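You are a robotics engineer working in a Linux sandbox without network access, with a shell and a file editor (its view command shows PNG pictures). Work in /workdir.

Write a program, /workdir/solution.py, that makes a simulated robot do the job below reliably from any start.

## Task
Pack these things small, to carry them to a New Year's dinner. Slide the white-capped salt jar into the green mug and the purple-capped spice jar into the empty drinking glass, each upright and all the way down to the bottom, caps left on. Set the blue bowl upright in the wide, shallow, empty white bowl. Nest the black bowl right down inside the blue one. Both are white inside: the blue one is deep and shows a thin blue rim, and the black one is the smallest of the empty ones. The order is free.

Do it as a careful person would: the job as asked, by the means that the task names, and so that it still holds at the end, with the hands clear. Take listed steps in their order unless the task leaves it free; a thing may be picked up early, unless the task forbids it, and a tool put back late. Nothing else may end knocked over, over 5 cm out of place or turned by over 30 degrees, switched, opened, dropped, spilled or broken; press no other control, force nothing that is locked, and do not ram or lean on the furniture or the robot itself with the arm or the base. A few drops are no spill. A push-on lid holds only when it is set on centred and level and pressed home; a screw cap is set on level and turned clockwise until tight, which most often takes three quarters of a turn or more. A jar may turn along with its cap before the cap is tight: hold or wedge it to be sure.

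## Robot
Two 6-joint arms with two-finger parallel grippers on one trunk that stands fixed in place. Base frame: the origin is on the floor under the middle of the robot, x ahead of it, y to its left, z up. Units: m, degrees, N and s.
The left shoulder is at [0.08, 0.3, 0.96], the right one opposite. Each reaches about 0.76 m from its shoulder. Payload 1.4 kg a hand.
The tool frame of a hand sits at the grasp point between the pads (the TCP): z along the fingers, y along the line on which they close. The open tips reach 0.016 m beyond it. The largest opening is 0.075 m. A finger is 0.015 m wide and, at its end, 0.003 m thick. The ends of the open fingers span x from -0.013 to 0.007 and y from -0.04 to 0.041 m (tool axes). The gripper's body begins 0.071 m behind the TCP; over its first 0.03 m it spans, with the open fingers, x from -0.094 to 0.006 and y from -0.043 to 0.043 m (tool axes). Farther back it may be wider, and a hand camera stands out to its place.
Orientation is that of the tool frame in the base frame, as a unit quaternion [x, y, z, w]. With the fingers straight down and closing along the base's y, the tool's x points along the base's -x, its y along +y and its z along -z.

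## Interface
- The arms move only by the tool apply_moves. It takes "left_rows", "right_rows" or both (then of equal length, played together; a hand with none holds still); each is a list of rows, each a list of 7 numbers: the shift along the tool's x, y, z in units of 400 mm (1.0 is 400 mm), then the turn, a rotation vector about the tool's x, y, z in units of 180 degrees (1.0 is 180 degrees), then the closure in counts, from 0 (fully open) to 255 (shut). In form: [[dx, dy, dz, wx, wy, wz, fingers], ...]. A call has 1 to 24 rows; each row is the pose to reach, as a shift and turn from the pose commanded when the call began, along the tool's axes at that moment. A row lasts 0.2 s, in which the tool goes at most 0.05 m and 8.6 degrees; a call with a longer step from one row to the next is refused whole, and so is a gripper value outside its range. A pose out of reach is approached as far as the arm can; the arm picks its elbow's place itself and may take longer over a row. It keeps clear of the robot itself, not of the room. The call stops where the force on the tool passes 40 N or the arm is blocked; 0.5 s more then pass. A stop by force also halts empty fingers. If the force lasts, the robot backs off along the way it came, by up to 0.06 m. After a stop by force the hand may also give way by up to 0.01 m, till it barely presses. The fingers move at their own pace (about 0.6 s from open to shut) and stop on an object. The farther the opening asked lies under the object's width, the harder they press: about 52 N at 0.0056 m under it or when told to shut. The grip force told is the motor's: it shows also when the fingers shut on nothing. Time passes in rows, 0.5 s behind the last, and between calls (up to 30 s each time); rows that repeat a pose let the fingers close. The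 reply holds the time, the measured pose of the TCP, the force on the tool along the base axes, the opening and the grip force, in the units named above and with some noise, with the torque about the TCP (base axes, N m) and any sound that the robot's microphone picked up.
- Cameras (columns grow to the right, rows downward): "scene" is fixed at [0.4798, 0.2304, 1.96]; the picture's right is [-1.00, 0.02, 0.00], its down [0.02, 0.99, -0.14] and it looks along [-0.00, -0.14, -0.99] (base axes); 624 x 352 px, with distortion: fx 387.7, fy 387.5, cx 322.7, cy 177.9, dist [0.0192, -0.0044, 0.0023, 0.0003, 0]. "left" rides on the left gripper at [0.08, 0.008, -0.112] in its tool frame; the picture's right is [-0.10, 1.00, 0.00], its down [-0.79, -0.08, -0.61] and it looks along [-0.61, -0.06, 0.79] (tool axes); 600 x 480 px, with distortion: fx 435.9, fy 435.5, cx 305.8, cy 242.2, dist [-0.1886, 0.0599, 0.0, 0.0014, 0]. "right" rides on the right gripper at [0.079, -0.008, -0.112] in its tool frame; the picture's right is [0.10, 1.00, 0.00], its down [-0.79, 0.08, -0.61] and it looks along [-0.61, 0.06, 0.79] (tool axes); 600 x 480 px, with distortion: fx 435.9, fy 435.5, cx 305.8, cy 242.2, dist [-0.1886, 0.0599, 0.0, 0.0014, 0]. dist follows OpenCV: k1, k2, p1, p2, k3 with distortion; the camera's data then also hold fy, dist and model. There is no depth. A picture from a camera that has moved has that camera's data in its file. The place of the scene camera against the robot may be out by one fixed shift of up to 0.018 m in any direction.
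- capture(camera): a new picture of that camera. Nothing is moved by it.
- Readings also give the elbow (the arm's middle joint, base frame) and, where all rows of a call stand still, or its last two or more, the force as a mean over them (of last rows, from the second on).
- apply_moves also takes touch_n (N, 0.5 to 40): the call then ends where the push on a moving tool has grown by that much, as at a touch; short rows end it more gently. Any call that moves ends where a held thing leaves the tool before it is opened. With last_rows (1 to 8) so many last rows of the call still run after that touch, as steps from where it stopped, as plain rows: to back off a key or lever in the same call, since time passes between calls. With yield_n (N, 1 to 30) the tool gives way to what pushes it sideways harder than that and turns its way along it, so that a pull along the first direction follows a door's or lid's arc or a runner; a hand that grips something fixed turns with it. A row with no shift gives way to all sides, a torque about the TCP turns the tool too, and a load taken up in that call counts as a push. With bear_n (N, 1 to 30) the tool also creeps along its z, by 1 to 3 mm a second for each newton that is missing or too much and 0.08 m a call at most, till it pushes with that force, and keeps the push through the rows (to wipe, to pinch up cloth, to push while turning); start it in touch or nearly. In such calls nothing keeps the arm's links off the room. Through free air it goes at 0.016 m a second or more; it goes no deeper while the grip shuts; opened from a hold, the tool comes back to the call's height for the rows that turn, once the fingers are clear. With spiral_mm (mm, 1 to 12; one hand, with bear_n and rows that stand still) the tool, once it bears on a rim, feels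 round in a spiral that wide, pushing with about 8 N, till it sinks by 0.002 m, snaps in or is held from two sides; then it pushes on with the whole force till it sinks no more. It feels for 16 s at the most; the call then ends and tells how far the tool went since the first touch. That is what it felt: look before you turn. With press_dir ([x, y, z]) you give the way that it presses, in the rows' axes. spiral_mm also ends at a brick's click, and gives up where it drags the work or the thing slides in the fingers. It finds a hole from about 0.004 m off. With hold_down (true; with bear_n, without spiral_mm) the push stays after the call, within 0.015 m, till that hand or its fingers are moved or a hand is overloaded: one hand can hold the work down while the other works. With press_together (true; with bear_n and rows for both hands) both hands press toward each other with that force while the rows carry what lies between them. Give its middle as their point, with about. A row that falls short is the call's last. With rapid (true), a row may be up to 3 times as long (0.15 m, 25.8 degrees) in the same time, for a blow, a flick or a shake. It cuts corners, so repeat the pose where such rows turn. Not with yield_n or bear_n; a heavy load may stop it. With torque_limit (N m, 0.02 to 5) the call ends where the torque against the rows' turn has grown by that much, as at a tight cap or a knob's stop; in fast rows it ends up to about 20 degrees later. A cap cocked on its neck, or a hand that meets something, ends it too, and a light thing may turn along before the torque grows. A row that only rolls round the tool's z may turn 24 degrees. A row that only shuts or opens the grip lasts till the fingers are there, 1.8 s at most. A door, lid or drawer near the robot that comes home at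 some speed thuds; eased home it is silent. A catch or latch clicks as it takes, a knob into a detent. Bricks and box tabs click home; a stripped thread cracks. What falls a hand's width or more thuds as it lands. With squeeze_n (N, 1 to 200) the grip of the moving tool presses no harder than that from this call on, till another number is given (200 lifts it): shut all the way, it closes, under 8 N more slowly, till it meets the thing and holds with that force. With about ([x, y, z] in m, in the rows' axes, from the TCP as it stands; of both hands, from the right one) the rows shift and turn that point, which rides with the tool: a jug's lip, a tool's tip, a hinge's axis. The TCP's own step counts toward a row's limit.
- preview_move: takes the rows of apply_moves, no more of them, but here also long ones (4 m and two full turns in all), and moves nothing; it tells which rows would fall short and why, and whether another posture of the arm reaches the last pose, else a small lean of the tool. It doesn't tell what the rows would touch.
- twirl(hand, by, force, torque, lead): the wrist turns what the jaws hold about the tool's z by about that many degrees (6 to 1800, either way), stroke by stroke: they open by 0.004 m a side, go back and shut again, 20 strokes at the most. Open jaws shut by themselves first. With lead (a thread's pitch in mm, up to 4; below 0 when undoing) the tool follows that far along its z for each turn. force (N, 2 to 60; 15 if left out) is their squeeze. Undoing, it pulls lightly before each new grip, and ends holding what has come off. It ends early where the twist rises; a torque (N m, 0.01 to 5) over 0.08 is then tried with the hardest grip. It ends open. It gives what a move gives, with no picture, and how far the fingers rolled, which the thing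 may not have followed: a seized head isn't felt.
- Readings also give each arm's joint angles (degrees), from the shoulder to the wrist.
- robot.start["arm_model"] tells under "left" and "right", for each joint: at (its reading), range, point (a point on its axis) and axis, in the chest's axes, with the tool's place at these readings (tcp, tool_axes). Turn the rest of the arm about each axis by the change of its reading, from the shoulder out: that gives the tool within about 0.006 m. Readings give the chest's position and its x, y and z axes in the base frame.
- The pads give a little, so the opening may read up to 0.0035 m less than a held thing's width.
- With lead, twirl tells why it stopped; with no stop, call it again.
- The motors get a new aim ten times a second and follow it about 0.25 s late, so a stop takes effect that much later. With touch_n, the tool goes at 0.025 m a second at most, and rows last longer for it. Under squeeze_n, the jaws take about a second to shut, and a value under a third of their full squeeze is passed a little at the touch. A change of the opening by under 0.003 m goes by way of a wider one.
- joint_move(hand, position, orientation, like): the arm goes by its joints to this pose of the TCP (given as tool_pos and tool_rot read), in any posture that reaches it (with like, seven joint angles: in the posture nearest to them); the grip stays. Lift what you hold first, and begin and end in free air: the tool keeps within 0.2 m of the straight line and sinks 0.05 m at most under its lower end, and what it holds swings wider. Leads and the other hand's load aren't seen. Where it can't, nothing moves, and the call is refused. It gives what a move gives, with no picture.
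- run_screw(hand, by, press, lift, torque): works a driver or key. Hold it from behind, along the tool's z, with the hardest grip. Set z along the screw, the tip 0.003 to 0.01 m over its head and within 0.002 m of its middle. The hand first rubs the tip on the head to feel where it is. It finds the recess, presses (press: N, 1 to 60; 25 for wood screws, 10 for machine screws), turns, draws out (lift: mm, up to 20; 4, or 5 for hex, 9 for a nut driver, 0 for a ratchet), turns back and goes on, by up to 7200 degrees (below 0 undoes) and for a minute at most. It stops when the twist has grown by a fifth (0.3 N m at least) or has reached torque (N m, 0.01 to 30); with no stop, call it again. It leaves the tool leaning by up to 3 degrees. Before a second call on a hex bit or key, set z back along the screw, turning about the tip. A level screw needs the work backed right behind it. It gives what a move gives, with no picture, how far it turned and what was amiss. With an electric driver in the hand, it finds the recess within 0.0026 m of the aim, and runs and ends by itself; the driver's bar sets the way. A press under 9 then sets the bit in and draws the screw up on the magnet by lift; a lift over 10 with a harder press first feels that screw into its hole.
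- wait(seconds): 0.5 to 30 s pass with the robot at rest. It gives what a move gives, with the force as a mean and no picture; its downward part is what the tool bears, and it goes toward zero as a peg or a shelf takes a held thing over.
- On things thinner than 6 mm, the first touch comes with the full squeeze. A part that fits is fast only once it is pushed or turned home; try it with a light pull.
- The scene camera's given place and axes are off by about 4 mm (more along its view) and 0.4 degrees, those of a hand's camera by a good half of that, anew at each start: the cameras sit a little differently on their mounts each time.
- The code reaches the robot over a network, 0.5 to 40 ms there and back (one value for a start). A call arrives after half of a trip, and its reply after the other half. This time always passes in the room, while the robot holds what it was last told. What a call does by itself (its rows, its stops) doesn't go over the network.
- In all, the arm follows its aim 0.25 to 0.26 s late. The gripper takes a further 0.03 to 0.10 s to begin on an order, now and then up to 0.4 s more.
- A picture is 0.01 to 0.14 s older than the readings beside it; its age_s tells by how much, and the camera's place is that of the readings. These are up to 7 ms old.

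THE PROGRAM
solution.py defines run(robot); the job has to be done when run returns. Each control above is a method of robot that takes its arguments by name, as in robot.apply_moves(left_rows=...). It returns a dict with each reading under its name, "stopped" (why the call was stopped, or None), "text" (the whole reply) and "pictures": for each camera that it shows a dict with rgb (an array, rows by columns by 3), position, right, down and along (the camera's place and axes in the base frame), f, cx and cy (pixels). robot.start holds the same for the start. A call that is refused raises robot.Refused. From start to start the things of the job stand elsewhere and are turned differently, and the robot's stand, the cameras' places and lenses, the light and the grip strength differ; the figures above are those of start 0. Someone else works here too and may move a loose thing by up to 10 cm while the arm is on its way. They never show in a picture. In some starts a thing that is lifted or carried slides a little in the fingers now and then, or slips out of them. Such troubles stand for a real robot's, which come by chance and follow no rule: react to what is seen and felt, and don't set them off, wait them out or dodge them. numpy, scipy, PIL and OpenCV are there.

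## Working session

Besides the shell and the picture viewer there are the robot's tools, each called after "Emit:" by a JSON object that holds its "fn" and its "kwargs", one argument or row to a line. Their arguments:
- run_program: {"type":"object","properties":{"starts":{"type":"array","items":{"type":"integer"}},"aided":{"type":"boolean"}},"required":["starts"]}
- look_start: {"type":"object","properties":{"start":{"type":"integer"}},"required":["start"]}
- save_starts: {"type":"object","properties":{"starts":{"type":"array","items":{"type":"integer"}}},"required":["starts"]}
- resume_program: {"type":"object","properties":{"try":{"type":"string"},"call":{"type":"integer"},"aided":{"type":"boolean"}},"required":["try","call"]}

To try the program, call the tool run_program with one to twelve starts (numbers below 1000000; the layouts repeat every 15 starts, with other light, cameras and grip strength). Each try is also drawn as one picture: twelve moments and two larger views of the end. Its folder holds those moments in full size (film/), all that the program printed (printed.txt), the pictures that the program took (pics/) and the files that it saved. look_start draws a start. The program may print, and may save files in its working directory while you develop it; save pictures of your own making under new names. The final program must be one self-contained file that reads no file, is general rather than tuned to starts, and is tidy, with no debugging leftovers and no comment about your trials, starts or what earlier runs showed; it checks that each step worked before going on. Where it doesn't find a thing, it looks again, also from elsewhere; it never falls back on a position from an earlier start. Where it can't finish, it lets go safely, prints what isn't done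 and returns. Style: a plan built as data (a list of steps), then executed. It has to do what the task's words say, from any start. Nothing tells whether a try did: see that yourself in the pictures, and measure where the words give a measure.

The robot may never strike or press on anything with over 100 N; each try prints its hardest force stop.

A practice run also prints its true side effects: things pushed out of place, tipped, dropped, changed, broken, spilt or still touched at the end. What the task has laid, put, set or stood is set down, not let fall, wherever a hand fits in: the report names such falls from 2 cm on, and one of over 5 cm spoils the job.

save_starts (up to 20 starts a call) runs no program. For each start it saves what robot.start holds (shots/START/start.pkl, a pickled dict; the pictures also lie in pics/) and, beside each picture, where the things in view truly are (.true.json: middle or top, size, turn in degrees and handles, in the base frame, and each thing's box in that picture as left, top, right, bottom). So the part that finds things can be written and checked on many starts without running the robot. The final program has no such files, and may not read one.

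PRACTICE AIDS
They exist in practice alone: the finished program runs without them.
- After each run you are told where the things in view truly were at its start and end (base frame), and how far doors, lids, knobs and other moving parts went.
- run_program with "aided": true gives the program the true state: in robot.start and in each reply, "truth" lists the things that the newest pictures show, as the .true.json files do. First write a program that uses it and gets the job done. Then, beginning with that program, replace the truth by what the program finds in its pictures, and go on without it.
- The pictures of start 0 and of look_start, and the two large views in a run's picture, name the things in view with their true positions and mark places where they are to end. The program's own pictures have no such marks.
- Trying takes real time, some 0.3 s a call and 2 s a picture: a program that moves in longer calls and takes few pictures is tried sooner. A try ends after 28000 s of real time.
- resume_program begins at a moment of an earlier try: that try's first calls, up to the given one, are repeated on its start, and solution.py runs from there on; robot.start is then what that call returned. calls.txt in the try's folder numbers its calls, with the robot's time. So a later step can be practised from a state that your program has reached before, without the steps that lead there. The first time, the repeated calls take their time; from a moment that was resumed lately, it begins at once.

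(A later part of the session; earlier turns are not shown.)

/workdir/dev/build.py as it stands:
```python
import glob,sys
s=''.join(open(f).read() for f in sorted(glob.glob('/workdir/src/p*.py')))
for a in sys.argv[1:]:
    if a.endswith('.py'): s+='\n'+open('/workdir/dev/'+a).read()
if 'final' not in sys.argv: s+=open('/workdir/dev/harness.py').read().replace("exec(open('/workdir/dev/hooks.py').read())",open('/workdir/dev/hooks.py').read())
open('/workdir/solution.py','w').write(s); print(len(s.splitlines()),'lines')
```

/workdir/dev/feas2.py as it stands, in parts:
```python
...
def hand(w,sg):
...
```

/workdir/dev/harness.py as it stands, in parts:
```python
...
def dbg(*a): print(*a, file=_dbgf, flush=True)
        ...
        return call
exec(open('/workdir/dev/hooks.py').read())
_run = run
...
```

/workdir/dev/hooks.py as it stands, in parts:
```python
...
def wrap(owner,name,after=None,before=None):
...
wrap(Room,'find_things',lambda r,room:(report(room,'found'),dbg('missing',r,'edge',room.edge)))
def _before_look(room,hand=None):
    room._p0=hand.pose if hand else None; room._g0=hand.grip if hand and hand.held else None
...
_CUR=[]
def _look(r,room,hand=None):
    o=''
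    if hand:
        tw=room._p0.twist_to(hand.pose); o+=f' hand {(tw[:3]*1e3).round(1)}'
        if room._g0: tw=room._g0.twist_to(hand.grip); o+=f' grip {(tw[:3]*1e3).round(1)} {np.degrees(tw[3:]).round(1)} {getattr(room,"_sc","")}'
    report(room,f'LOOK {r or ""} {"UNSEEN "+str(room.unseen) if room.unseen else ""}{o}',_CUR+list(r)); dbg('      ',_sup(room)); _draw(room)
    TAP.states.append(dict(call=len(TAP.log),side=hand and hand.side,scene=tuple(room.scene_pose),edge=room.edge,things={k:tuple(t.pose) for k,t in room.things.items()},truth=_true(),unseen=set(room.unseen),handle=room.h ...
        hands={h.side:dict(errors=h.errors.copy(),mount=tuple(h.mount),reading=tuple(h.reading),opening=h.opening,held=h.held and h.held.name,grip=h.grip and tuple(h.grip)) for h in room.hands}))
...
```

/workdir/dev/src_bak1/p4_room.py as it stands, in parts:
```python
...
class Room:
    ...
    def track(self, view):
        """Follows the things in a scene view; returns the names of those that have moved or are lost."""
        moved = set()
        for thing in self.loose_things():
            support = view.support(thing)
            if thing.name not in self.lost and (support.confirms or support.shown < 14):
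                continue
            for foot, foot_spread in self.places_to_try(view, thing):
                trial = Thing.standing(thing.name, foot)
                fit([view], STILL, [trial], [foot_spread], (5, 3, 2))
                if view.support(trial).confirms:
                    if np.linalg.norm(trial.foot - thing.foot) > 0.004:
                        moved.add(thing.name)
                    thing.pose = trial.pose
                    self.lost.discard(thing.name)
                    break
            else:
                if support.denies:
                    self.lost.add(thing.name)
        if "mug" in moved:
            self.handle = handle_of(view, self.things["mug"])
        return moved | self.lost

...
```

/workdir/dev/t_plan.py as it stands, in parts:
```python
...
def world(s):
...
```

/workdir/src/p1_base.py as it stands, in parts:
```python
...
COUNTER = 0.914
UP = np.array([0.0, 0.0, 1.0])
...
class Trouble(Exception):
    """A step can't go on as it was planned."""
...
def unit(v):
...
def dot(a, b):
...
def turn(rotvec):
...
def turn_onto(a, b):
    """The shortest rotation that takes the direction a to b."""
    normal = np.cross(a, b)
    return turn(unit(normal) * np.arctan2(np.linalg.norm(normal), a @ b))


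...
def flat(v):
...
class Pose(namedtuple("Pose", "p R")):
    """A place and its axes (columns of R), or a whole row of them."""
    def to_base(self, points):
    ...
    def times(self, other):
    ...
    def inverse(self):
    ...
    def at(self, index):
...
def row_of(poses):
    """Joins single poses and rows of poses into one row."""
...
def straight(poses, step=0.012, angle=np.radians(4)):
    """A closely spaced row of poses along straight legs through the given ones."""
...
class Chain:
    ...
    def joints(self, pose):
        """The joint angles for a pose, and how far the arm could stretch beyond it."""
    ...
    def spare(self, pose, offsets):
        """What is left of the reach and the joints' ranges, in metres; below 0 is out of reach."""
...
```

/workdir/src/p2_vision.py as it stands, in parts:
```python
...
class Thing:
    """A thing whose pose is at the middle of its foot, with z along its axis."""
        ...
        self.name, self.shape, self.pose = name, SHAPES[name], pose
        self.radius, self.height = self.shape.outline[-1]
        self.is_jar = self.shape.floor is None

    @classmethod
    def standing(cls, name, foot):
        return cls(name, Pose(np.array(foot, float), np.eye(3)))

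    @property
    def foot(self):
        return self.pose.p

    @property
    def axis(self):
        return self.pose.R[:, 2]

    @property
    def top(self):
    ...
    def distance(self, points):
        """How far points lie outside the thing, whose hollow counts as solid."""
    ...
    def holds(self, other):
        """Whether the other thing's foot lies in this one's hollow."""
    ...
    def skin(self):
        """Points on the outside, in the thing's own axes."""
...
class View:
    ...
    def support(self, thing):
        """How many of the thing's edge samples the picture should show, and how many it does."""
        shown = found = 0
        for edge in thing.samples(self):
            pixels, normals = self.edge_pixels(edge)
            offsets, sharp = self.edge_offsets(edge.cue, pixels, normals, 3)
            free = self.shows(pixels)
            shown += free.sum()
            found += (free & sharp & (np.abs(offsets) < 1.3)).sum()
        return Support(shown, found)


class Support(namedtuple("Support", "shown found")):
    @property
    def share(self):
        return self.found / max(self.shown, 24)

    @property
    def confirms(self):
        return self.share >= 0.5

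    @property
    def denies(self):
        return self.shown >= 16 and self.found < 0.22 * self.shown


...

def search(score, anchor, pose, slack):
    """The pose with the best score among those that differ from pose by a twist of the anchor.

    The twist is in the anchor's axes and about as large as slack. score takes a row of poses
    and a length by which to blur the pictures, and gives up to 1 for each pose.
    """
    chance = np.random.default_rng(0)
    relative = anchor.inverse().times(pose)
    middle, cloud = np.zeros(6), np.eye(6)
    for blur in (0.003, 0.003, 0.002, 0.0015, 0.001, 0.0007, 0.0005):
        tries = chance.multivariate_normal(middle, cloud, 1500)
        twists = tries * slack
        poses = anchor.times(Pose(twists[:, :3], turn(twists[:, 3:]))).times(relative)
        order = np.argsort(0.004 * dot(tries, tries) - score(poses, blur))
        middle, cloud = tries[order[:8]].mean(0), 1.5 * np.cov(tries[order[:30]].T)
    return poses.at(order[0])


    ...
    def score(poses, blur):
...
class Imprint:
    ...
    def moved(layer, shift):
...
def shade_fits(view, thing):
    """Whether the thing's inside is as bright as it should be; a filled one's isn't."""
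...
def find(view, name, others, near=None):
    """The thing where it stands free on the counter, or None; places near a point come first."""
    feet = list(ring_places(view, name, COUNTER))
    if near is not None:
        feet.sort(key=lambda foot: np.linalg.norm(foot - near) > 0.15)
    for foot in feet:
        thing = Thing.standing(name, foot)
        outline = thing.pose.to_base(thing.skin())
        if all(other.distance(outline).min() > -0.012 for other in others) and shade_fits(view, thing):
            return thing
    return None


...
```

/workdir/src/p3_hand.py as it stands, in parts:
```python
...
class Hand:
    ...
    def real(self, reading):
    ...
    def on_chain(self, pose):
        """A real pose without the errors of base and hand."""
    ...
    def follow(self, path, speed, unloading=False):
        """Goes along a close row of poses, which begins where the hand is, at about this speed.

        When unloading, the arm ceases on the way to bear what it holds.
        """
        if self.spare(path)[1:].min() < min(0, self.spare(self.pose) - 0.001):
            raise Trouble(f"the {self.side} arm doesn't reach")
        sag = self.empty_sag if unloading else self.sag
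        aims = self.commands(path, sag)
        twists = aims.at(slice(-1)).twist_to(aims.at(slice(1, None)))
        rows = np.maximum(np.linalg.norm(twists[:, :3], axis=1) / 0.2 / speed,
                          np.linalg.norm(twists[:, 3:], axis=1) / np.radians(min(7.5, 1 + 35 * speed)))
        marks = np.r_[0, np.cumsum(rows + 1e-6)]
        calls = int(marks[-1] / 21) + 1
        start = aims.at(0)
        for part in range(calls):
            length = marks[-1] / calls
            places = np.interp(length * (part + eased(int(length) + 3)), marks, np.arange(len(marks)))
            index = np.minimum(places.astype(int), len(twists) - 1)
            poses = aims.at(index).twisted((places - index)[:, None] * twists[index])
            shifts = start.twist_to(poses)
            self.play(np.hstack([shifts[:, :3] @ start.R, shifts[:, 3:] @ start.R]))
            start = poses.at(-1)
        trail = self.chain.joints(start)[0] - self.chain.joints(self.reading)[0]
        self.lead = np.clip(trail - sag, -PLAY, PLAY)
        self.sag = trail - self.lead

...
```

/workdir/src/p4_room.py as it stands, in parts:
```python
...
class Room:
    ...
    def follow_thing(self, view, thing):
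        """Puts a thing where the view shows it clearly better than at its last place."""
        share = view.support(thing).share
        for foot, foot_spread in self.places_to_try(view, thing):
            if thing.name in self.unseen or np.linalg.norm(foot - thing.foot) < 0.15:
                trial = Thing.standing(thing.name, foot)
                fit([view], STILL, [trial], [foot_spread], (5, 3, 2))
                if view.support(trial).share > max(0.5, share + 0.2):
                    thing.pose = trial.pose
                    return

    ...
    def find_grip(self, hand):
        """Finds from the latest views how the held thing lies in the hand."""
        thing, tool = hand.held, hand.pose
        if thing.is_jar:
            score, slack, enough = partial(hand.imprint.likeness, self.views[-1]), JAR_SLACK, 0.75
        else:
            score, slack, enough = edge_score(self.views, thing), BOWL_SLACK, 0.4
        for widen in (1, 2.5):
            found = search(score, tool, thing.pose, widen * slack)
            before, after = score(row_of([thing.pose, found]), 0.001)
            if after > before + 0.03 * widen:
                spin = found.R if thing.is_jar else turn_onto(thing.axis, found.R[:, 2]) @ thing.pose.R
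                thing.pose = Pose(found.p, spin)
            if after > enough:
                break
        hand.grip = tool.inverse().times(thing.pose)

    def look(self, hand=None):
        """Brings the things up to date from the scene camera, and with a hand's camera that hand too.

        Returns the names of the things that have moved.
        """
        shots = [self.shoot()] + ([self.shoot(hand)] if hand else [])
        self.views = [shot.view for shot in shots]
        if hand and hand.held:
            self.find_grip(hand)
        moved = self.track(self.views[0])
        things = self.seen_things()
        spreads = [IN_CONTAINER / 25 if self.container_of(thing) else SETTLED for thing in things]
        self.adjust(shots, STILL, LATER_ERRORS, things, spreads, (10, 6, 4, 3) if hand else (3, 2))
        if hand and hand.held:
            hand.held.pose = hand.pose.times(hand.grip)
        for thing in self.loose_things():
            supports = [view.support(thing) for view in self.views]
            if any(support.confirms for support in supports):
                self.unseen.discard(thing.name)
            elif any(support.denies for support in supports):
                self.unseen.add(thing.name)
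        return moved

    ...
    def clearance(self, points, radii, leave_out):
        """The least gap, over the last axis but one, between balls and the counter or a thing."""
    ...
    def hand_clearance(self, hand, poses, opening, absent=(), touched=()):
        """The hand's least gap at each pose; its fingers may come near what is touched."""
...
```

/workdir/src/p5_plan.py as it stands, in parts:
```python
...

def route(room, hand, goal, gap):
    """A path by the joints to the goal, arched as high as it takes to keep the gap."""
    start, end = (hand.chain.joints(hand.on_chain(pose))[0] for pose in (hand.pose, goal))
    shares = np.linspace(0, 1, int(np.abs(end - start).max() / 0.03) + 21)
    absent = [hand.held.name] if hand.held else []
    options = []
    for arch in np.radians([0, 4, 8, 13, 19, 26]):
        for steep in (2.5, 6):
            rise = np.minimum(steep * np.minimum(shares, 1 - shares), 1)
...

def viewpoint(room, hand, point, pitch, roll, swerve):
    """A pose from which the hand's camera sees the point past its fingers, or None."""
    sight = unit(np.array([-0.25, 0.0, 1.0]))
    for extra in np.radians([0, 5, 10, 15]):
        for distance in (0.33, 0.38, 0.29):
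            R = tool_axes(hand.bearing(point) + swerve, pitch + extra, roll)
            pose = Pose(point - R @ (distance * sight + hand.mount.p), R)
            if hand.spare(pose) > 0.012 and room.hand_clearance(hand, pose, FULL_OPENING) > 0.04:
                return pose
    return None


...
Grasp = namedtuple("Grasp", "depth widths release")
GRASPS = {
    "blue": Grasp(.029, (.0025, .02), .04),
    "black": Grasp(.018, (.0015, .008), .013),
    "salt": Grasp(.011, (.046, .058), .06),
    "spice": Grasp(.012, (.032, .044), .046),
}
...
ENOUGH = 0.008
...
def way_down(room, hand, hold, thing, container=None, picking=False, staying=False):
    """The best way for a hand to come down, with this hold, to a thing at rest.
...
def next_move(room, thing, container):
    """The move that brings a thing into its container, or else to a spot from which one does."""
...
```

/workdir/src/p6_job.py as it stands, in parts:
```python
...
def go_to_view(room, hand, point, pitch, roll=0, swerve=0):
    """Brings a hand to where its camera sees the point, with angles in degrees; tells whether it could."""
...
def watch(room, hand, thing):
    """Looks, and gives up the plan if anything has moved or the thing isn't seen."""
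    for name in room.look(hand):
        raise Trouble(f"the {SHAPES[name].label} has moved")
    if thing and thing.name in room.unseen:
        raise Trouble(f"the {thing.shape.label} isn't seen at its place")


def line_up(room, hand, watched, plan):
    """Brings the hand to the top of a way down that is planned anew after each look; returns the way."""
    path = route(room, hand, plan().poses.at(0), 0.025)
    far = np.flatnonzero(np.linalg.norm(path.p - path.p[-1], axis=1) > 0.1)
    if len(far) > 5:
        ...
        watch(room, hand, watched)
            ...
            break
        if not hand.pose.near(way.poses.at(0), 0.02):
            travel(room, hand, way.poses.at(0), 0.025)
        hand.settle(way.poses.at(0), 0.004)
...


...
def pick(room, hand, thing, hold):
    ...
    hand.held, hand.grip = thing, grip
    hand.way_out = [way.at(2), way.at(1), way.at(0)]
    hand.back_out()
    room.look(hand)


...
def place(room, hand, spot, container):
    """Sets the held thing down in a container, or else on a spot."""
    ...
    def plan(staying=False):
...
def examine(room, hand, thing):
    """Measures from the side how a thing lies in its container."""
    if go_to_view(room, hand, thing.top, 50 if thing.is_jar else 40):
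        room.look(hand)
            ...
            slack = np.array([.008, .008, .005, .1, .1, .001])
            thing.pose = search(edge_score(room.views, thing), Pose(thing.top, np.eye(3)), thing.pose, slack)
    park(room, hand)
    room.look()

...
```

View /workdir/view/m.png

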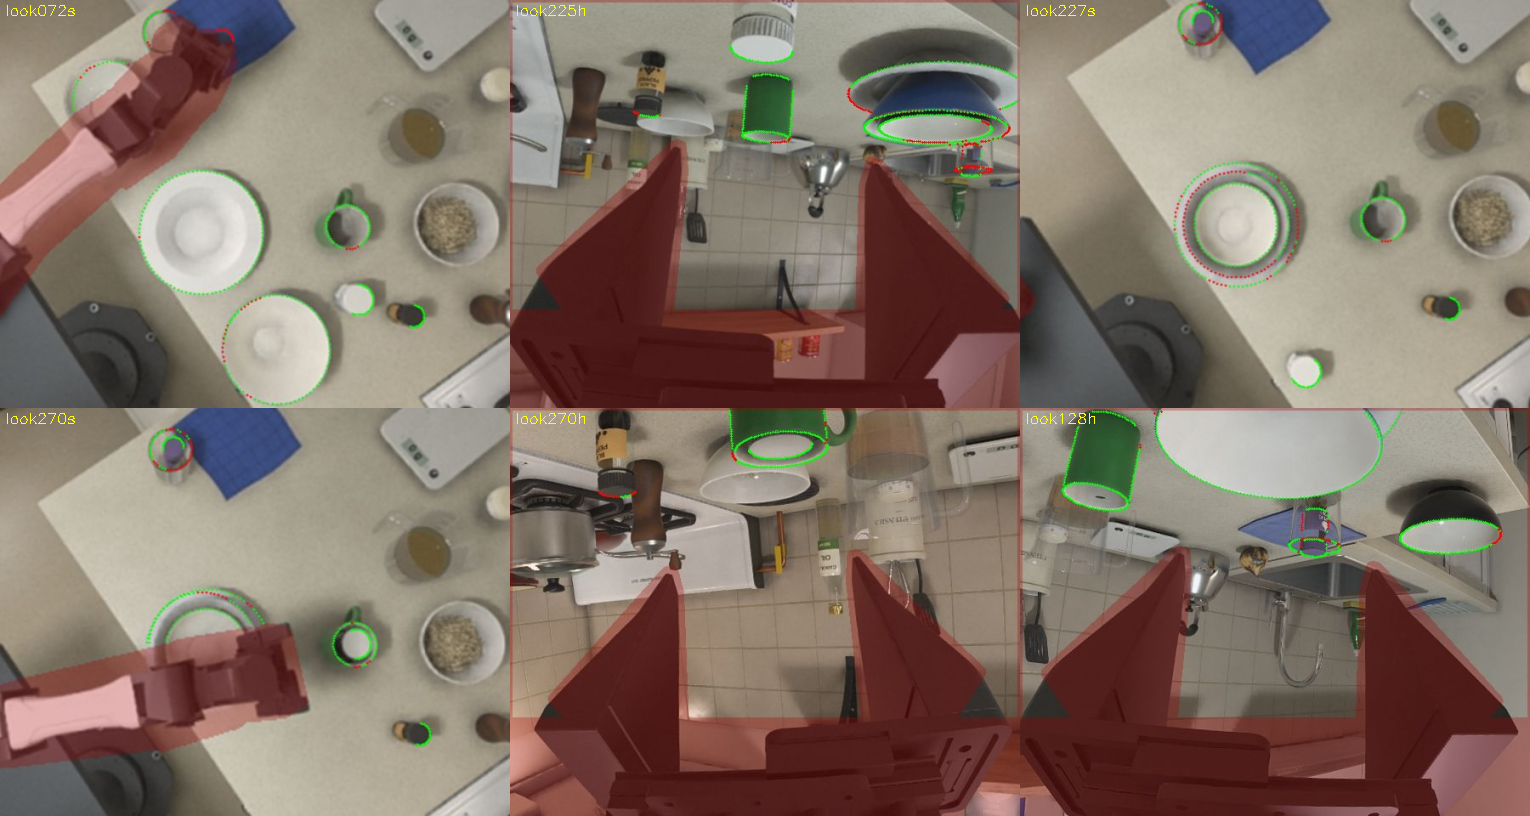

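```bash
cd /workdir && python3 - <<'EOF'
p='src/p2_vision.py'; s=open(p).read()
s=s.replace('''        """How many of the thing's edge samples the picture should show, and how many it does."""
        shown = found = 0
''','''        """How many edge samples the thing has, how many the picture should show, and how many it does."""
        total = shown = found = 0
''')
s=s.replace('''            shown += free.sum()
''','''            total += len(free)
            shown += free.sum()
''')
s=s.replace("return Support(shown, found)","return Support(total, shown, found)")
s=s.replace('''class Support(namedtuple("Support", "shown found")):
    @property
    def share(self):
        return self.found / max(self.shown, 24)

    @property
    def confirms(self):
        return self.share >= 0.5
''','''class Support(namedtuple("Support", "total shown found")):
    @property
    def confirms(self):
        return self.found >= max(12, 0.5 * self.shown)

    def beats(self, other):
        """Whether this is a thing's place rather than the other."""
        return self.found / max(self.total, 24) > max(0.5, other.found / max(other.shown, 1) + 0.2)
''')
s=s.replace('''def search(score, anchor, pose, slack):
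    """The pose with the best score among those that differ from pose by a twist of the anchor.

    The twist is in the anchor's axes and about as large as slack. score takes a row of poses
    and a length by which to blur the pictures, and gives up to 1 for each pose.
    """''','''def search(score, anchor, pose, slack, margin=0.03):
    """The best pose, with its score, among those that differ from pose by a twist of the anchor.

    The twist is in the anchor's axes and about as large as slack. score takes a row of poses and a
    length by which to blur the pictures, and gives up to 1 for each pose. A new pose has to beat
    the given one by margin.
    """''')
s=s.replace('''    return poses.at(order[0])
''','''    before, after = score(row_of([pose, poses.at(order[0])]), 0.001)
    return (poses.at(order[0]), after) if after > before + margin else (pose, before)
''')
s=s.replace('''        if all(other.distance(outline).min() > -0.012 for other in others) and shade_fits(view, thing):
''','''        clear = all(other.distance(outline).min() > -0.012 and not other.holds(thing) for other in others)
        if clear and shade_fits(view, thing):
''')
open(p,'w').write(s)

p='src/p4_room.py'; s=open(p).read()
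s=s.replace("        share = view.support(thing).share\n","        support = view.support(thing)\n")
s=s.replace("if view.support(trial).share > max(0.5, share + 0.2):","if view.support(trial).beats(support):")
s=s.replace('''            found = search(score, tool, thing.pose, widen * slack)
            before, after = score(row_of([thing.pose, found]), 0.001)
            if after > before + 0.03 * widen:
                spin = found.R if thing.is_jar else turn_onto(thing.axis, found.R[:, 2]) @ thing.pose.R
                thing.pose = Pose(found.p, spin)
            if after > enough:
                break
''','''            found, merit = search(score, tool, thing.pose, widen * slack, 0.03 * widen)
            axes = found.R if thing.is_jar else turn_onto(thing.axis, found.R[:, 2]) @ thing.pose.R
            thing.pose = Pose(found.p, axes)
            if merit > enough:
                break
''')
s=s.replace('''    def look(self, hand=None):
        """Brings the things up to date from the scene camera, and with a hand's camera that hand too.

        Returns the names of the things that have moved.
''','''    def look(self, hand=None, watched=None):
        """Brings the things up to date from the scene camera, and with a hand's camera that hand too.

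        The hand's camera may deny only the watched thing. Returns the names of those that have moved.
''')
s=s.replace("elif any(support.denies for support in supports):","elif supports[0].denies or (thing is watched and supports[-1].denies):")
open(p,'w').write(s)

p='src/p5_plan.py'; s=open(p).read()
i=s.index("def route(room"); j=s.index("def viewpoint(")
s=s[:i]+'''def arched_paths(hand, goal):
    """Paths by the joints to the goal, ever more arched by the shoulder."""
    start, end = (hand.chain.joints(hand.on_chain(pose))[0] for pose in (hand.pose, goal))
    shares = np.linspace(0, 1, int(np.abs(end - start).max() / 0.03) + 21)
    farthest_back = min(np.radians(-25), start[1], end[1])
    for arch in np.radians([0, 4, 8, 13, 19, 26]):
        for steep in (2.5, 6):
            rise = np.minimum(steep * np.minimum(shares, 1 - shares), 1)
            onward = shares if steep < 3 else np.clip(1.2 * shares - 0.1, 0, 1)
            angles = start + onward[:, None] * (end - start)
            angles[:, 1] = np.maximum(angles[:, 1] - arch * np.sin(rise * np.pi / 2), farthest_back)
            yield hand.real(hand.chain.place(angles - hand.errors[:6])[0])


def levelled(hand, path):
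    """The path turned so that the held thing is upright, except near its ends."""
    axes = path.R @ hand.grip.R[:, 2]
    shares = np.linspace(0, 1, len(axes))[:, None]
    wanted = UP + (axes[0] - UP) * np.maximum(1 - 3 * shares, 0) + (axes[-1] - UP) * np.maximum(2 * shares - 1, 0)
    return Pose(path.p, turn_onto(axes, unit(wanted)) @ path.R)


def gaps_at(room, hand, poses):
    """The clearance of the hand, with what it holds, at each pose."""
    if not hand.held:
        return room.hand_clearance(hand, poses, hand.opening)
    absent = [hand.held.name]
    return np.minimum(room.hand_clearance(hand, poses, hand.opening, absent),
                      room.clearance(poses.times(hand.grip).to_base(hand.held.skin()), 0.0, absent))


def gaps_wanted(room, hand, path, gap):
    """The gap to keep at each pose of a path, which is less near ends that are in a narrow place."""
    first, last = gaps_at(room, hand, path.at([0, -1]))
    from_start, to_end = (np.linalg.norm(path.p - path.p[index], axis=1) for index in (0, -1))
    return np.minimum(gap, np.minimum(first + 0.2 * from_start, last + 0.2 * to_end) - 0.002)


def lowered(room, hand, path, gap):
    """The path brought as low as the gap allows, so that a thing which slips doesn't fall far."""
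    step = 0.008
    heights = path.p[[0, -1], 2].min() + np.arange(0, 0.18, step)[:, None]
    grid = Pose(flat(path.p) + heights[..., None] * UP, path.R + 0 * heights[..., None, None])
    tight = gaps_at(room, hand, grid) < gaps_wanted(room, hand, path, gap)
    needed = np.where(tight, heights + step, heights[0]).max(0)
    needed[[0, -1]] = path.p[[0, -1], 2]
    apart = np.linalg.norm(flat(path.p[:, None] - path.p), axis=-1)
    low = Pose(flat(path.p) + (needed - 1.5 * apart).max(1)[:, None] * UP, path.R)
    return straight([path.at(0), *(low.at(index) for index in range(len(needed))), path.at(-1)])


def route(room, hand, goal, gap):
    """A path to the goal within the arm's reach that keeps the gap, or nearly."""
    paths = list(arched_paths(hand, goal))
    if hand.held:
        paths[:0] = [lowered(room, hand, path, gap + 0.002) for path in (levelled(hand, paths[0]), paths[0])]
    options = []
    for path in paths:
        if hand.reaches(path):
            lack = np.max(gaps_wanted(room, hand, path, gap) - gaps_at(room, hand, path))
            if lack <= 0.002:
                return path
            options.append((lack, path))
    lack, path = min(options, key=lambda option: option[0], default=(gap, None))
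    if lack > gap / 2:
        raise Trouble(f"the {hand.side} arm finds no clear way")
    return path


'''+s[j:]
s=s.replace("sight = unit(np.array([-0.25, 0.0, 1.0]))","sight = unit(np.array([-0.32, 0.0, 1.0]))")
s=s.replace('"salt": Grasp(.011,','"salt": Grasp(.013,').replace('"spice": Grasp(.012,','"spice": Grasp(.015,')
open(p,'w').write(s)

p='src/p1_base.py'; s=open(p).read()
s=s.replace("    return turn(unit(normal) * np.arctan2(np.linalg.norm(normal), a @ b))","    return turn(unit(normal) * np.arctan2(np.linalg.norm(normal, axis=-1), dot(a, b))[..., None])")
open(p,'w').write(s)

p='src/p3_hand.py'; s=open(p).read()
s=s.replace('''    @property
    def pose(self):''','''    def reaches(self, path):
        """Whether the arm can follow a close row of poses without a jump of its joints."""
        steps = np.diff(self.chain.joints(self.on_chain(path))[0], axis=0)
        return np.abs(steps).max() < 0.6 and self.spare(path).min() > min(0, self.spare(self.pose) - 0.001)

    @property
    def pose(self):''')
s=s.replace("        if self.spare(path)[1:].min() < min(0, self.spare(self.pose) - 0.001):\n","        if not self.reaches(path):\n")
open(p,'w').write(s)

p='src/p6_job.py'; s=open(p).read()
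s=s.replace("    for name in room.look(hand):","    for name in room.look(hand, thing):")
s=s.replace("plan().poses.at(0), 0.025)","plan().poses.at(0), 0.02)").replace("way.poses.at(0), 0.025)","way.poses.at(0), 0.02)")
s=s.replace("    hand.way_out = [way.at(2), way.at(1), way.at(0)]\n","    hand.way_out = [way.at(2), way.at(1)]\n")
s=s.replace("    if go_to_view(room, hand, thing.top, 50 if thing.is_jar else 40):","    if go_to_view(room, hand, (thing.foot + thing.top) / 2, 50 if thing.is_jar else 40):")
s=s.replace("thing.pose, slack)\n","thing.pose, slack)[0]\n")
open(p,'w').write(s)
p='dev/hooks.py'; s=open(p).read()
s=s.replace("def _before_look(room,hand=None):","def _before_look(room,hand=None,*a):").replace("def _look(r,room,hand=None):","def _look(r,room,hand=None,*a):")
s+='''def _route(p,room,hand,goal,gap):
    if hand.held: T=p.times(hand.grip); dbg('    route foot z',((T.p[::max(len(T.p)//8,1),2]-COUNTER)*1e3).round(),'tilt',np.degrees(np.arccos(T.R[::max(len(T.p)//8,1),2,2].clip(-1,1))).round())
wrap(globals(),'route',_route)
'''
open(p,'w').write(s)
EOF
cat > dev/t_route.py <<'EOF'
exec(open('/workdir/dev/t_plan.py').read().split("if __name__")[0])
for s in map(int,sys.argv[1:]):
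    r=world(s); print('--',s)
    for a,b in(('spice','glass'),('blue','white'),('black','blue'),('salt','mug')):
        for leg in range(2):
            t=r.things[a]; m=next_move(r,t,r.things[b]); h=m.hand
            if m.merit<ENOUGH: print(a,'no way',m.merit); break
            w=way_down(r,h,m.hold,t,None,True).poses; h.reading=w.at(1); h.opening=GRASPS[a].widths[0]; h.held=t; h.grip=m.hold.inverse(); t.pose=h.pose.times(h.grip)
            w2=way_down(r,h,m.hold,Thing.standing(a,m.foot),m.container).poses; t0=time.time()
            try:
                p=route(r,h,w2.at(0),0.02); T=p.times(h.grip); k=max(len(T.p)//8,1)
                print(a,round(m.merit*1e3),'z',((T.p[::k,2]-COUNTER)*1e3).round(),'tilt',np.degrees(np.arccos(T.R[::k,2,2].clip(-1,1))).round(),f'{time.time()-t0:.1f}s')
            except Trouble as e: print(a,e)
            h.held=None; r.things[a]=Thing.standing(a,m.foot)
            if m.container: break
EOF
python3 dev/t_route.py 0 1 2 3 7 9
```

```text
-- 0
spice 21 z [ 33.  71.  95. 114. 122. 122. 123. 123.] tilt [ 3.  3.  4.  6.  7.  8. 10. 11.] 0.1s
blue 25 z [43. 43. 43. 52. 67. 67. 67. 67. 67.] tilt [0. 0. 0. 0. 0. 0. 0. 0. 0.] 0.1s
black 25 z [ 43.  43.  43.  75. 115. 123. 123. 123. 119.] tilt [0. 0. 0. 0. 0. 0. 0. 0. 0.] 0.1s
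salt 22 z [33. 33. 33. 33. 33. 33. 33. 33. 50.] tilt [0. 0. 0. 0. 0. 0. 0. 0. 0.] 0.1s
salt 22 z [ 33.  33.  51.  97. 113. 122. 122. 122.] tilt [0. 0. 0. 0. 0. 2. 4. 6.] 0.1s
-- 1
spice 22 z [ 33.  33.  33.  33.  33.  67. 114. 123. 118.] tilt [ 0.  0.  0.  0.  0.  3.  6.  9. 12.] 0.1s
blue 25 z [43. 43. 43. 67. 67. 67. 67. 67. 67.] tilt [0. 0. 0. 0. 0. 0. 0. 0. 0.] 0.1s
black 25 z [ 43.  43.  43.  62.  96. 123. 123. 123. 119.] tilt [0. 0. 0. 0. 0. 0. 0. 0. 0.] 0.1s
salt 11 z [ 33.  61.  88. 114. 123. 123. 124. 124.] tilt [ 3.  4.  5.  6.  8. 10. 11. 13.] 0.1s
-- 2
spice 25 z [ 33.  49.  57.  77. 108. 121. 121. 121. 117.] tilt [0. 0. 0. 0. 0. 0. 0. 0. 0.] 0.1s
blue 25 z [43. 43. 43. 51. 67. 67. 67. 67. 74.] tilt [0. 0. 0. 0. 0. 0. 0. 0. 0.] 0.1s
black 23 z [ 43.  43.  43.  43.  75. 115. 124. 125. 119.] tilt [0. 0. 0. 0. 0. 2. 4. 7. 9.] 0.1s
salt 20 z [ 33.  33.  59.  86. 113. 121. 122. 122. 123.] tilt [0. 0. 0. 0. 0. 1. 3. 5. 7.] 0.1s
-- 3
spice 21 z [ 33.  38.  65.  92. 113. 121. 122. 122. 123.] tilt [ 5.  4.  4.  4.  4.  5.  7.  8. 11.] 0.1s
blue 25 z [43. 43. 43. 43. 43. 67. 67. 67. 74.] tilt [0. 0. 0. 0. 0. 0. 0. 0. 0.] 0.1s
black 25 z [ 43.  43.  43.  83. 115. 123. 123. 123. 123. 119.] tilt [0. 0. 0. 0. 0. 0. 0. 0. 0. 0.] 0.1s
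salt 14 z [33. 33. 33. 33. 33. 33. 33. 33. 50.] tilt [0. 0. 0. 0. 0. 0. 0. 0. 0.] 0.1s
salt 14 z [ 33.  33.  33.  33.  33.  34.  54. 115. 124.] tilt [ 0.  0.  0.  0.  0.  2.  5.  8. 11.] 0.1s
-- 7
spice 24 z [ 33.  33.  33.  33.  61. 100. 121. 121. 121.] tilt [0. 0. 0. 0. 0. 0. 0. 0. 0.] 0.1s
blue 25 z [43. 43. 43. 49. 67. 67. 67. 67. 74.] tilt [0. 0. 0. 0. 0. 0. 0. 0. 0.] 0.1s
black 25 z [ 43.  43.  75.  75.  91. 123. 123. 123. 119.] tilt [0. 0. 0. 0. 0. 0. 0. 0. 0.] 0.1s
salt 18 z [ 33.  46.  71.  95. 117. 122. 122. 123. 124.] tilt [ 0.  0.  0.  0.  0.  2.  5.  9. 12.] 0.1s
-- 9
spice 22 z [ 33.  65.  65.  73. 103. 121. 121. 121. 117.] tilt [0. 0. 0. 0. 0. 0. 0. 0. 0.] 0.1s
blue 25 z [43. 43. 43. 43. 67. 67. 67. 67. 74.] tilt [0. 0. 0. 0. 0. 0. 0. 0. 0.] 0.1s
black 23 z [ 43.  43.  43.  84. 116. 124. 125. 126. 119.] tilt [ 0.  0.  0.  0.  0.  3.  5.  8. 10.] 0.1s
salt 14 z [ 33.  33.  33.  35.  71. 107. 122. 123. 124.] tilt [ 0.  0.  0.  0.  0.  2.  5.  9. 12.] 0.1s
```

```bash
cd /workdir && python3 dev/build.py
```

```text
1750 lines
```

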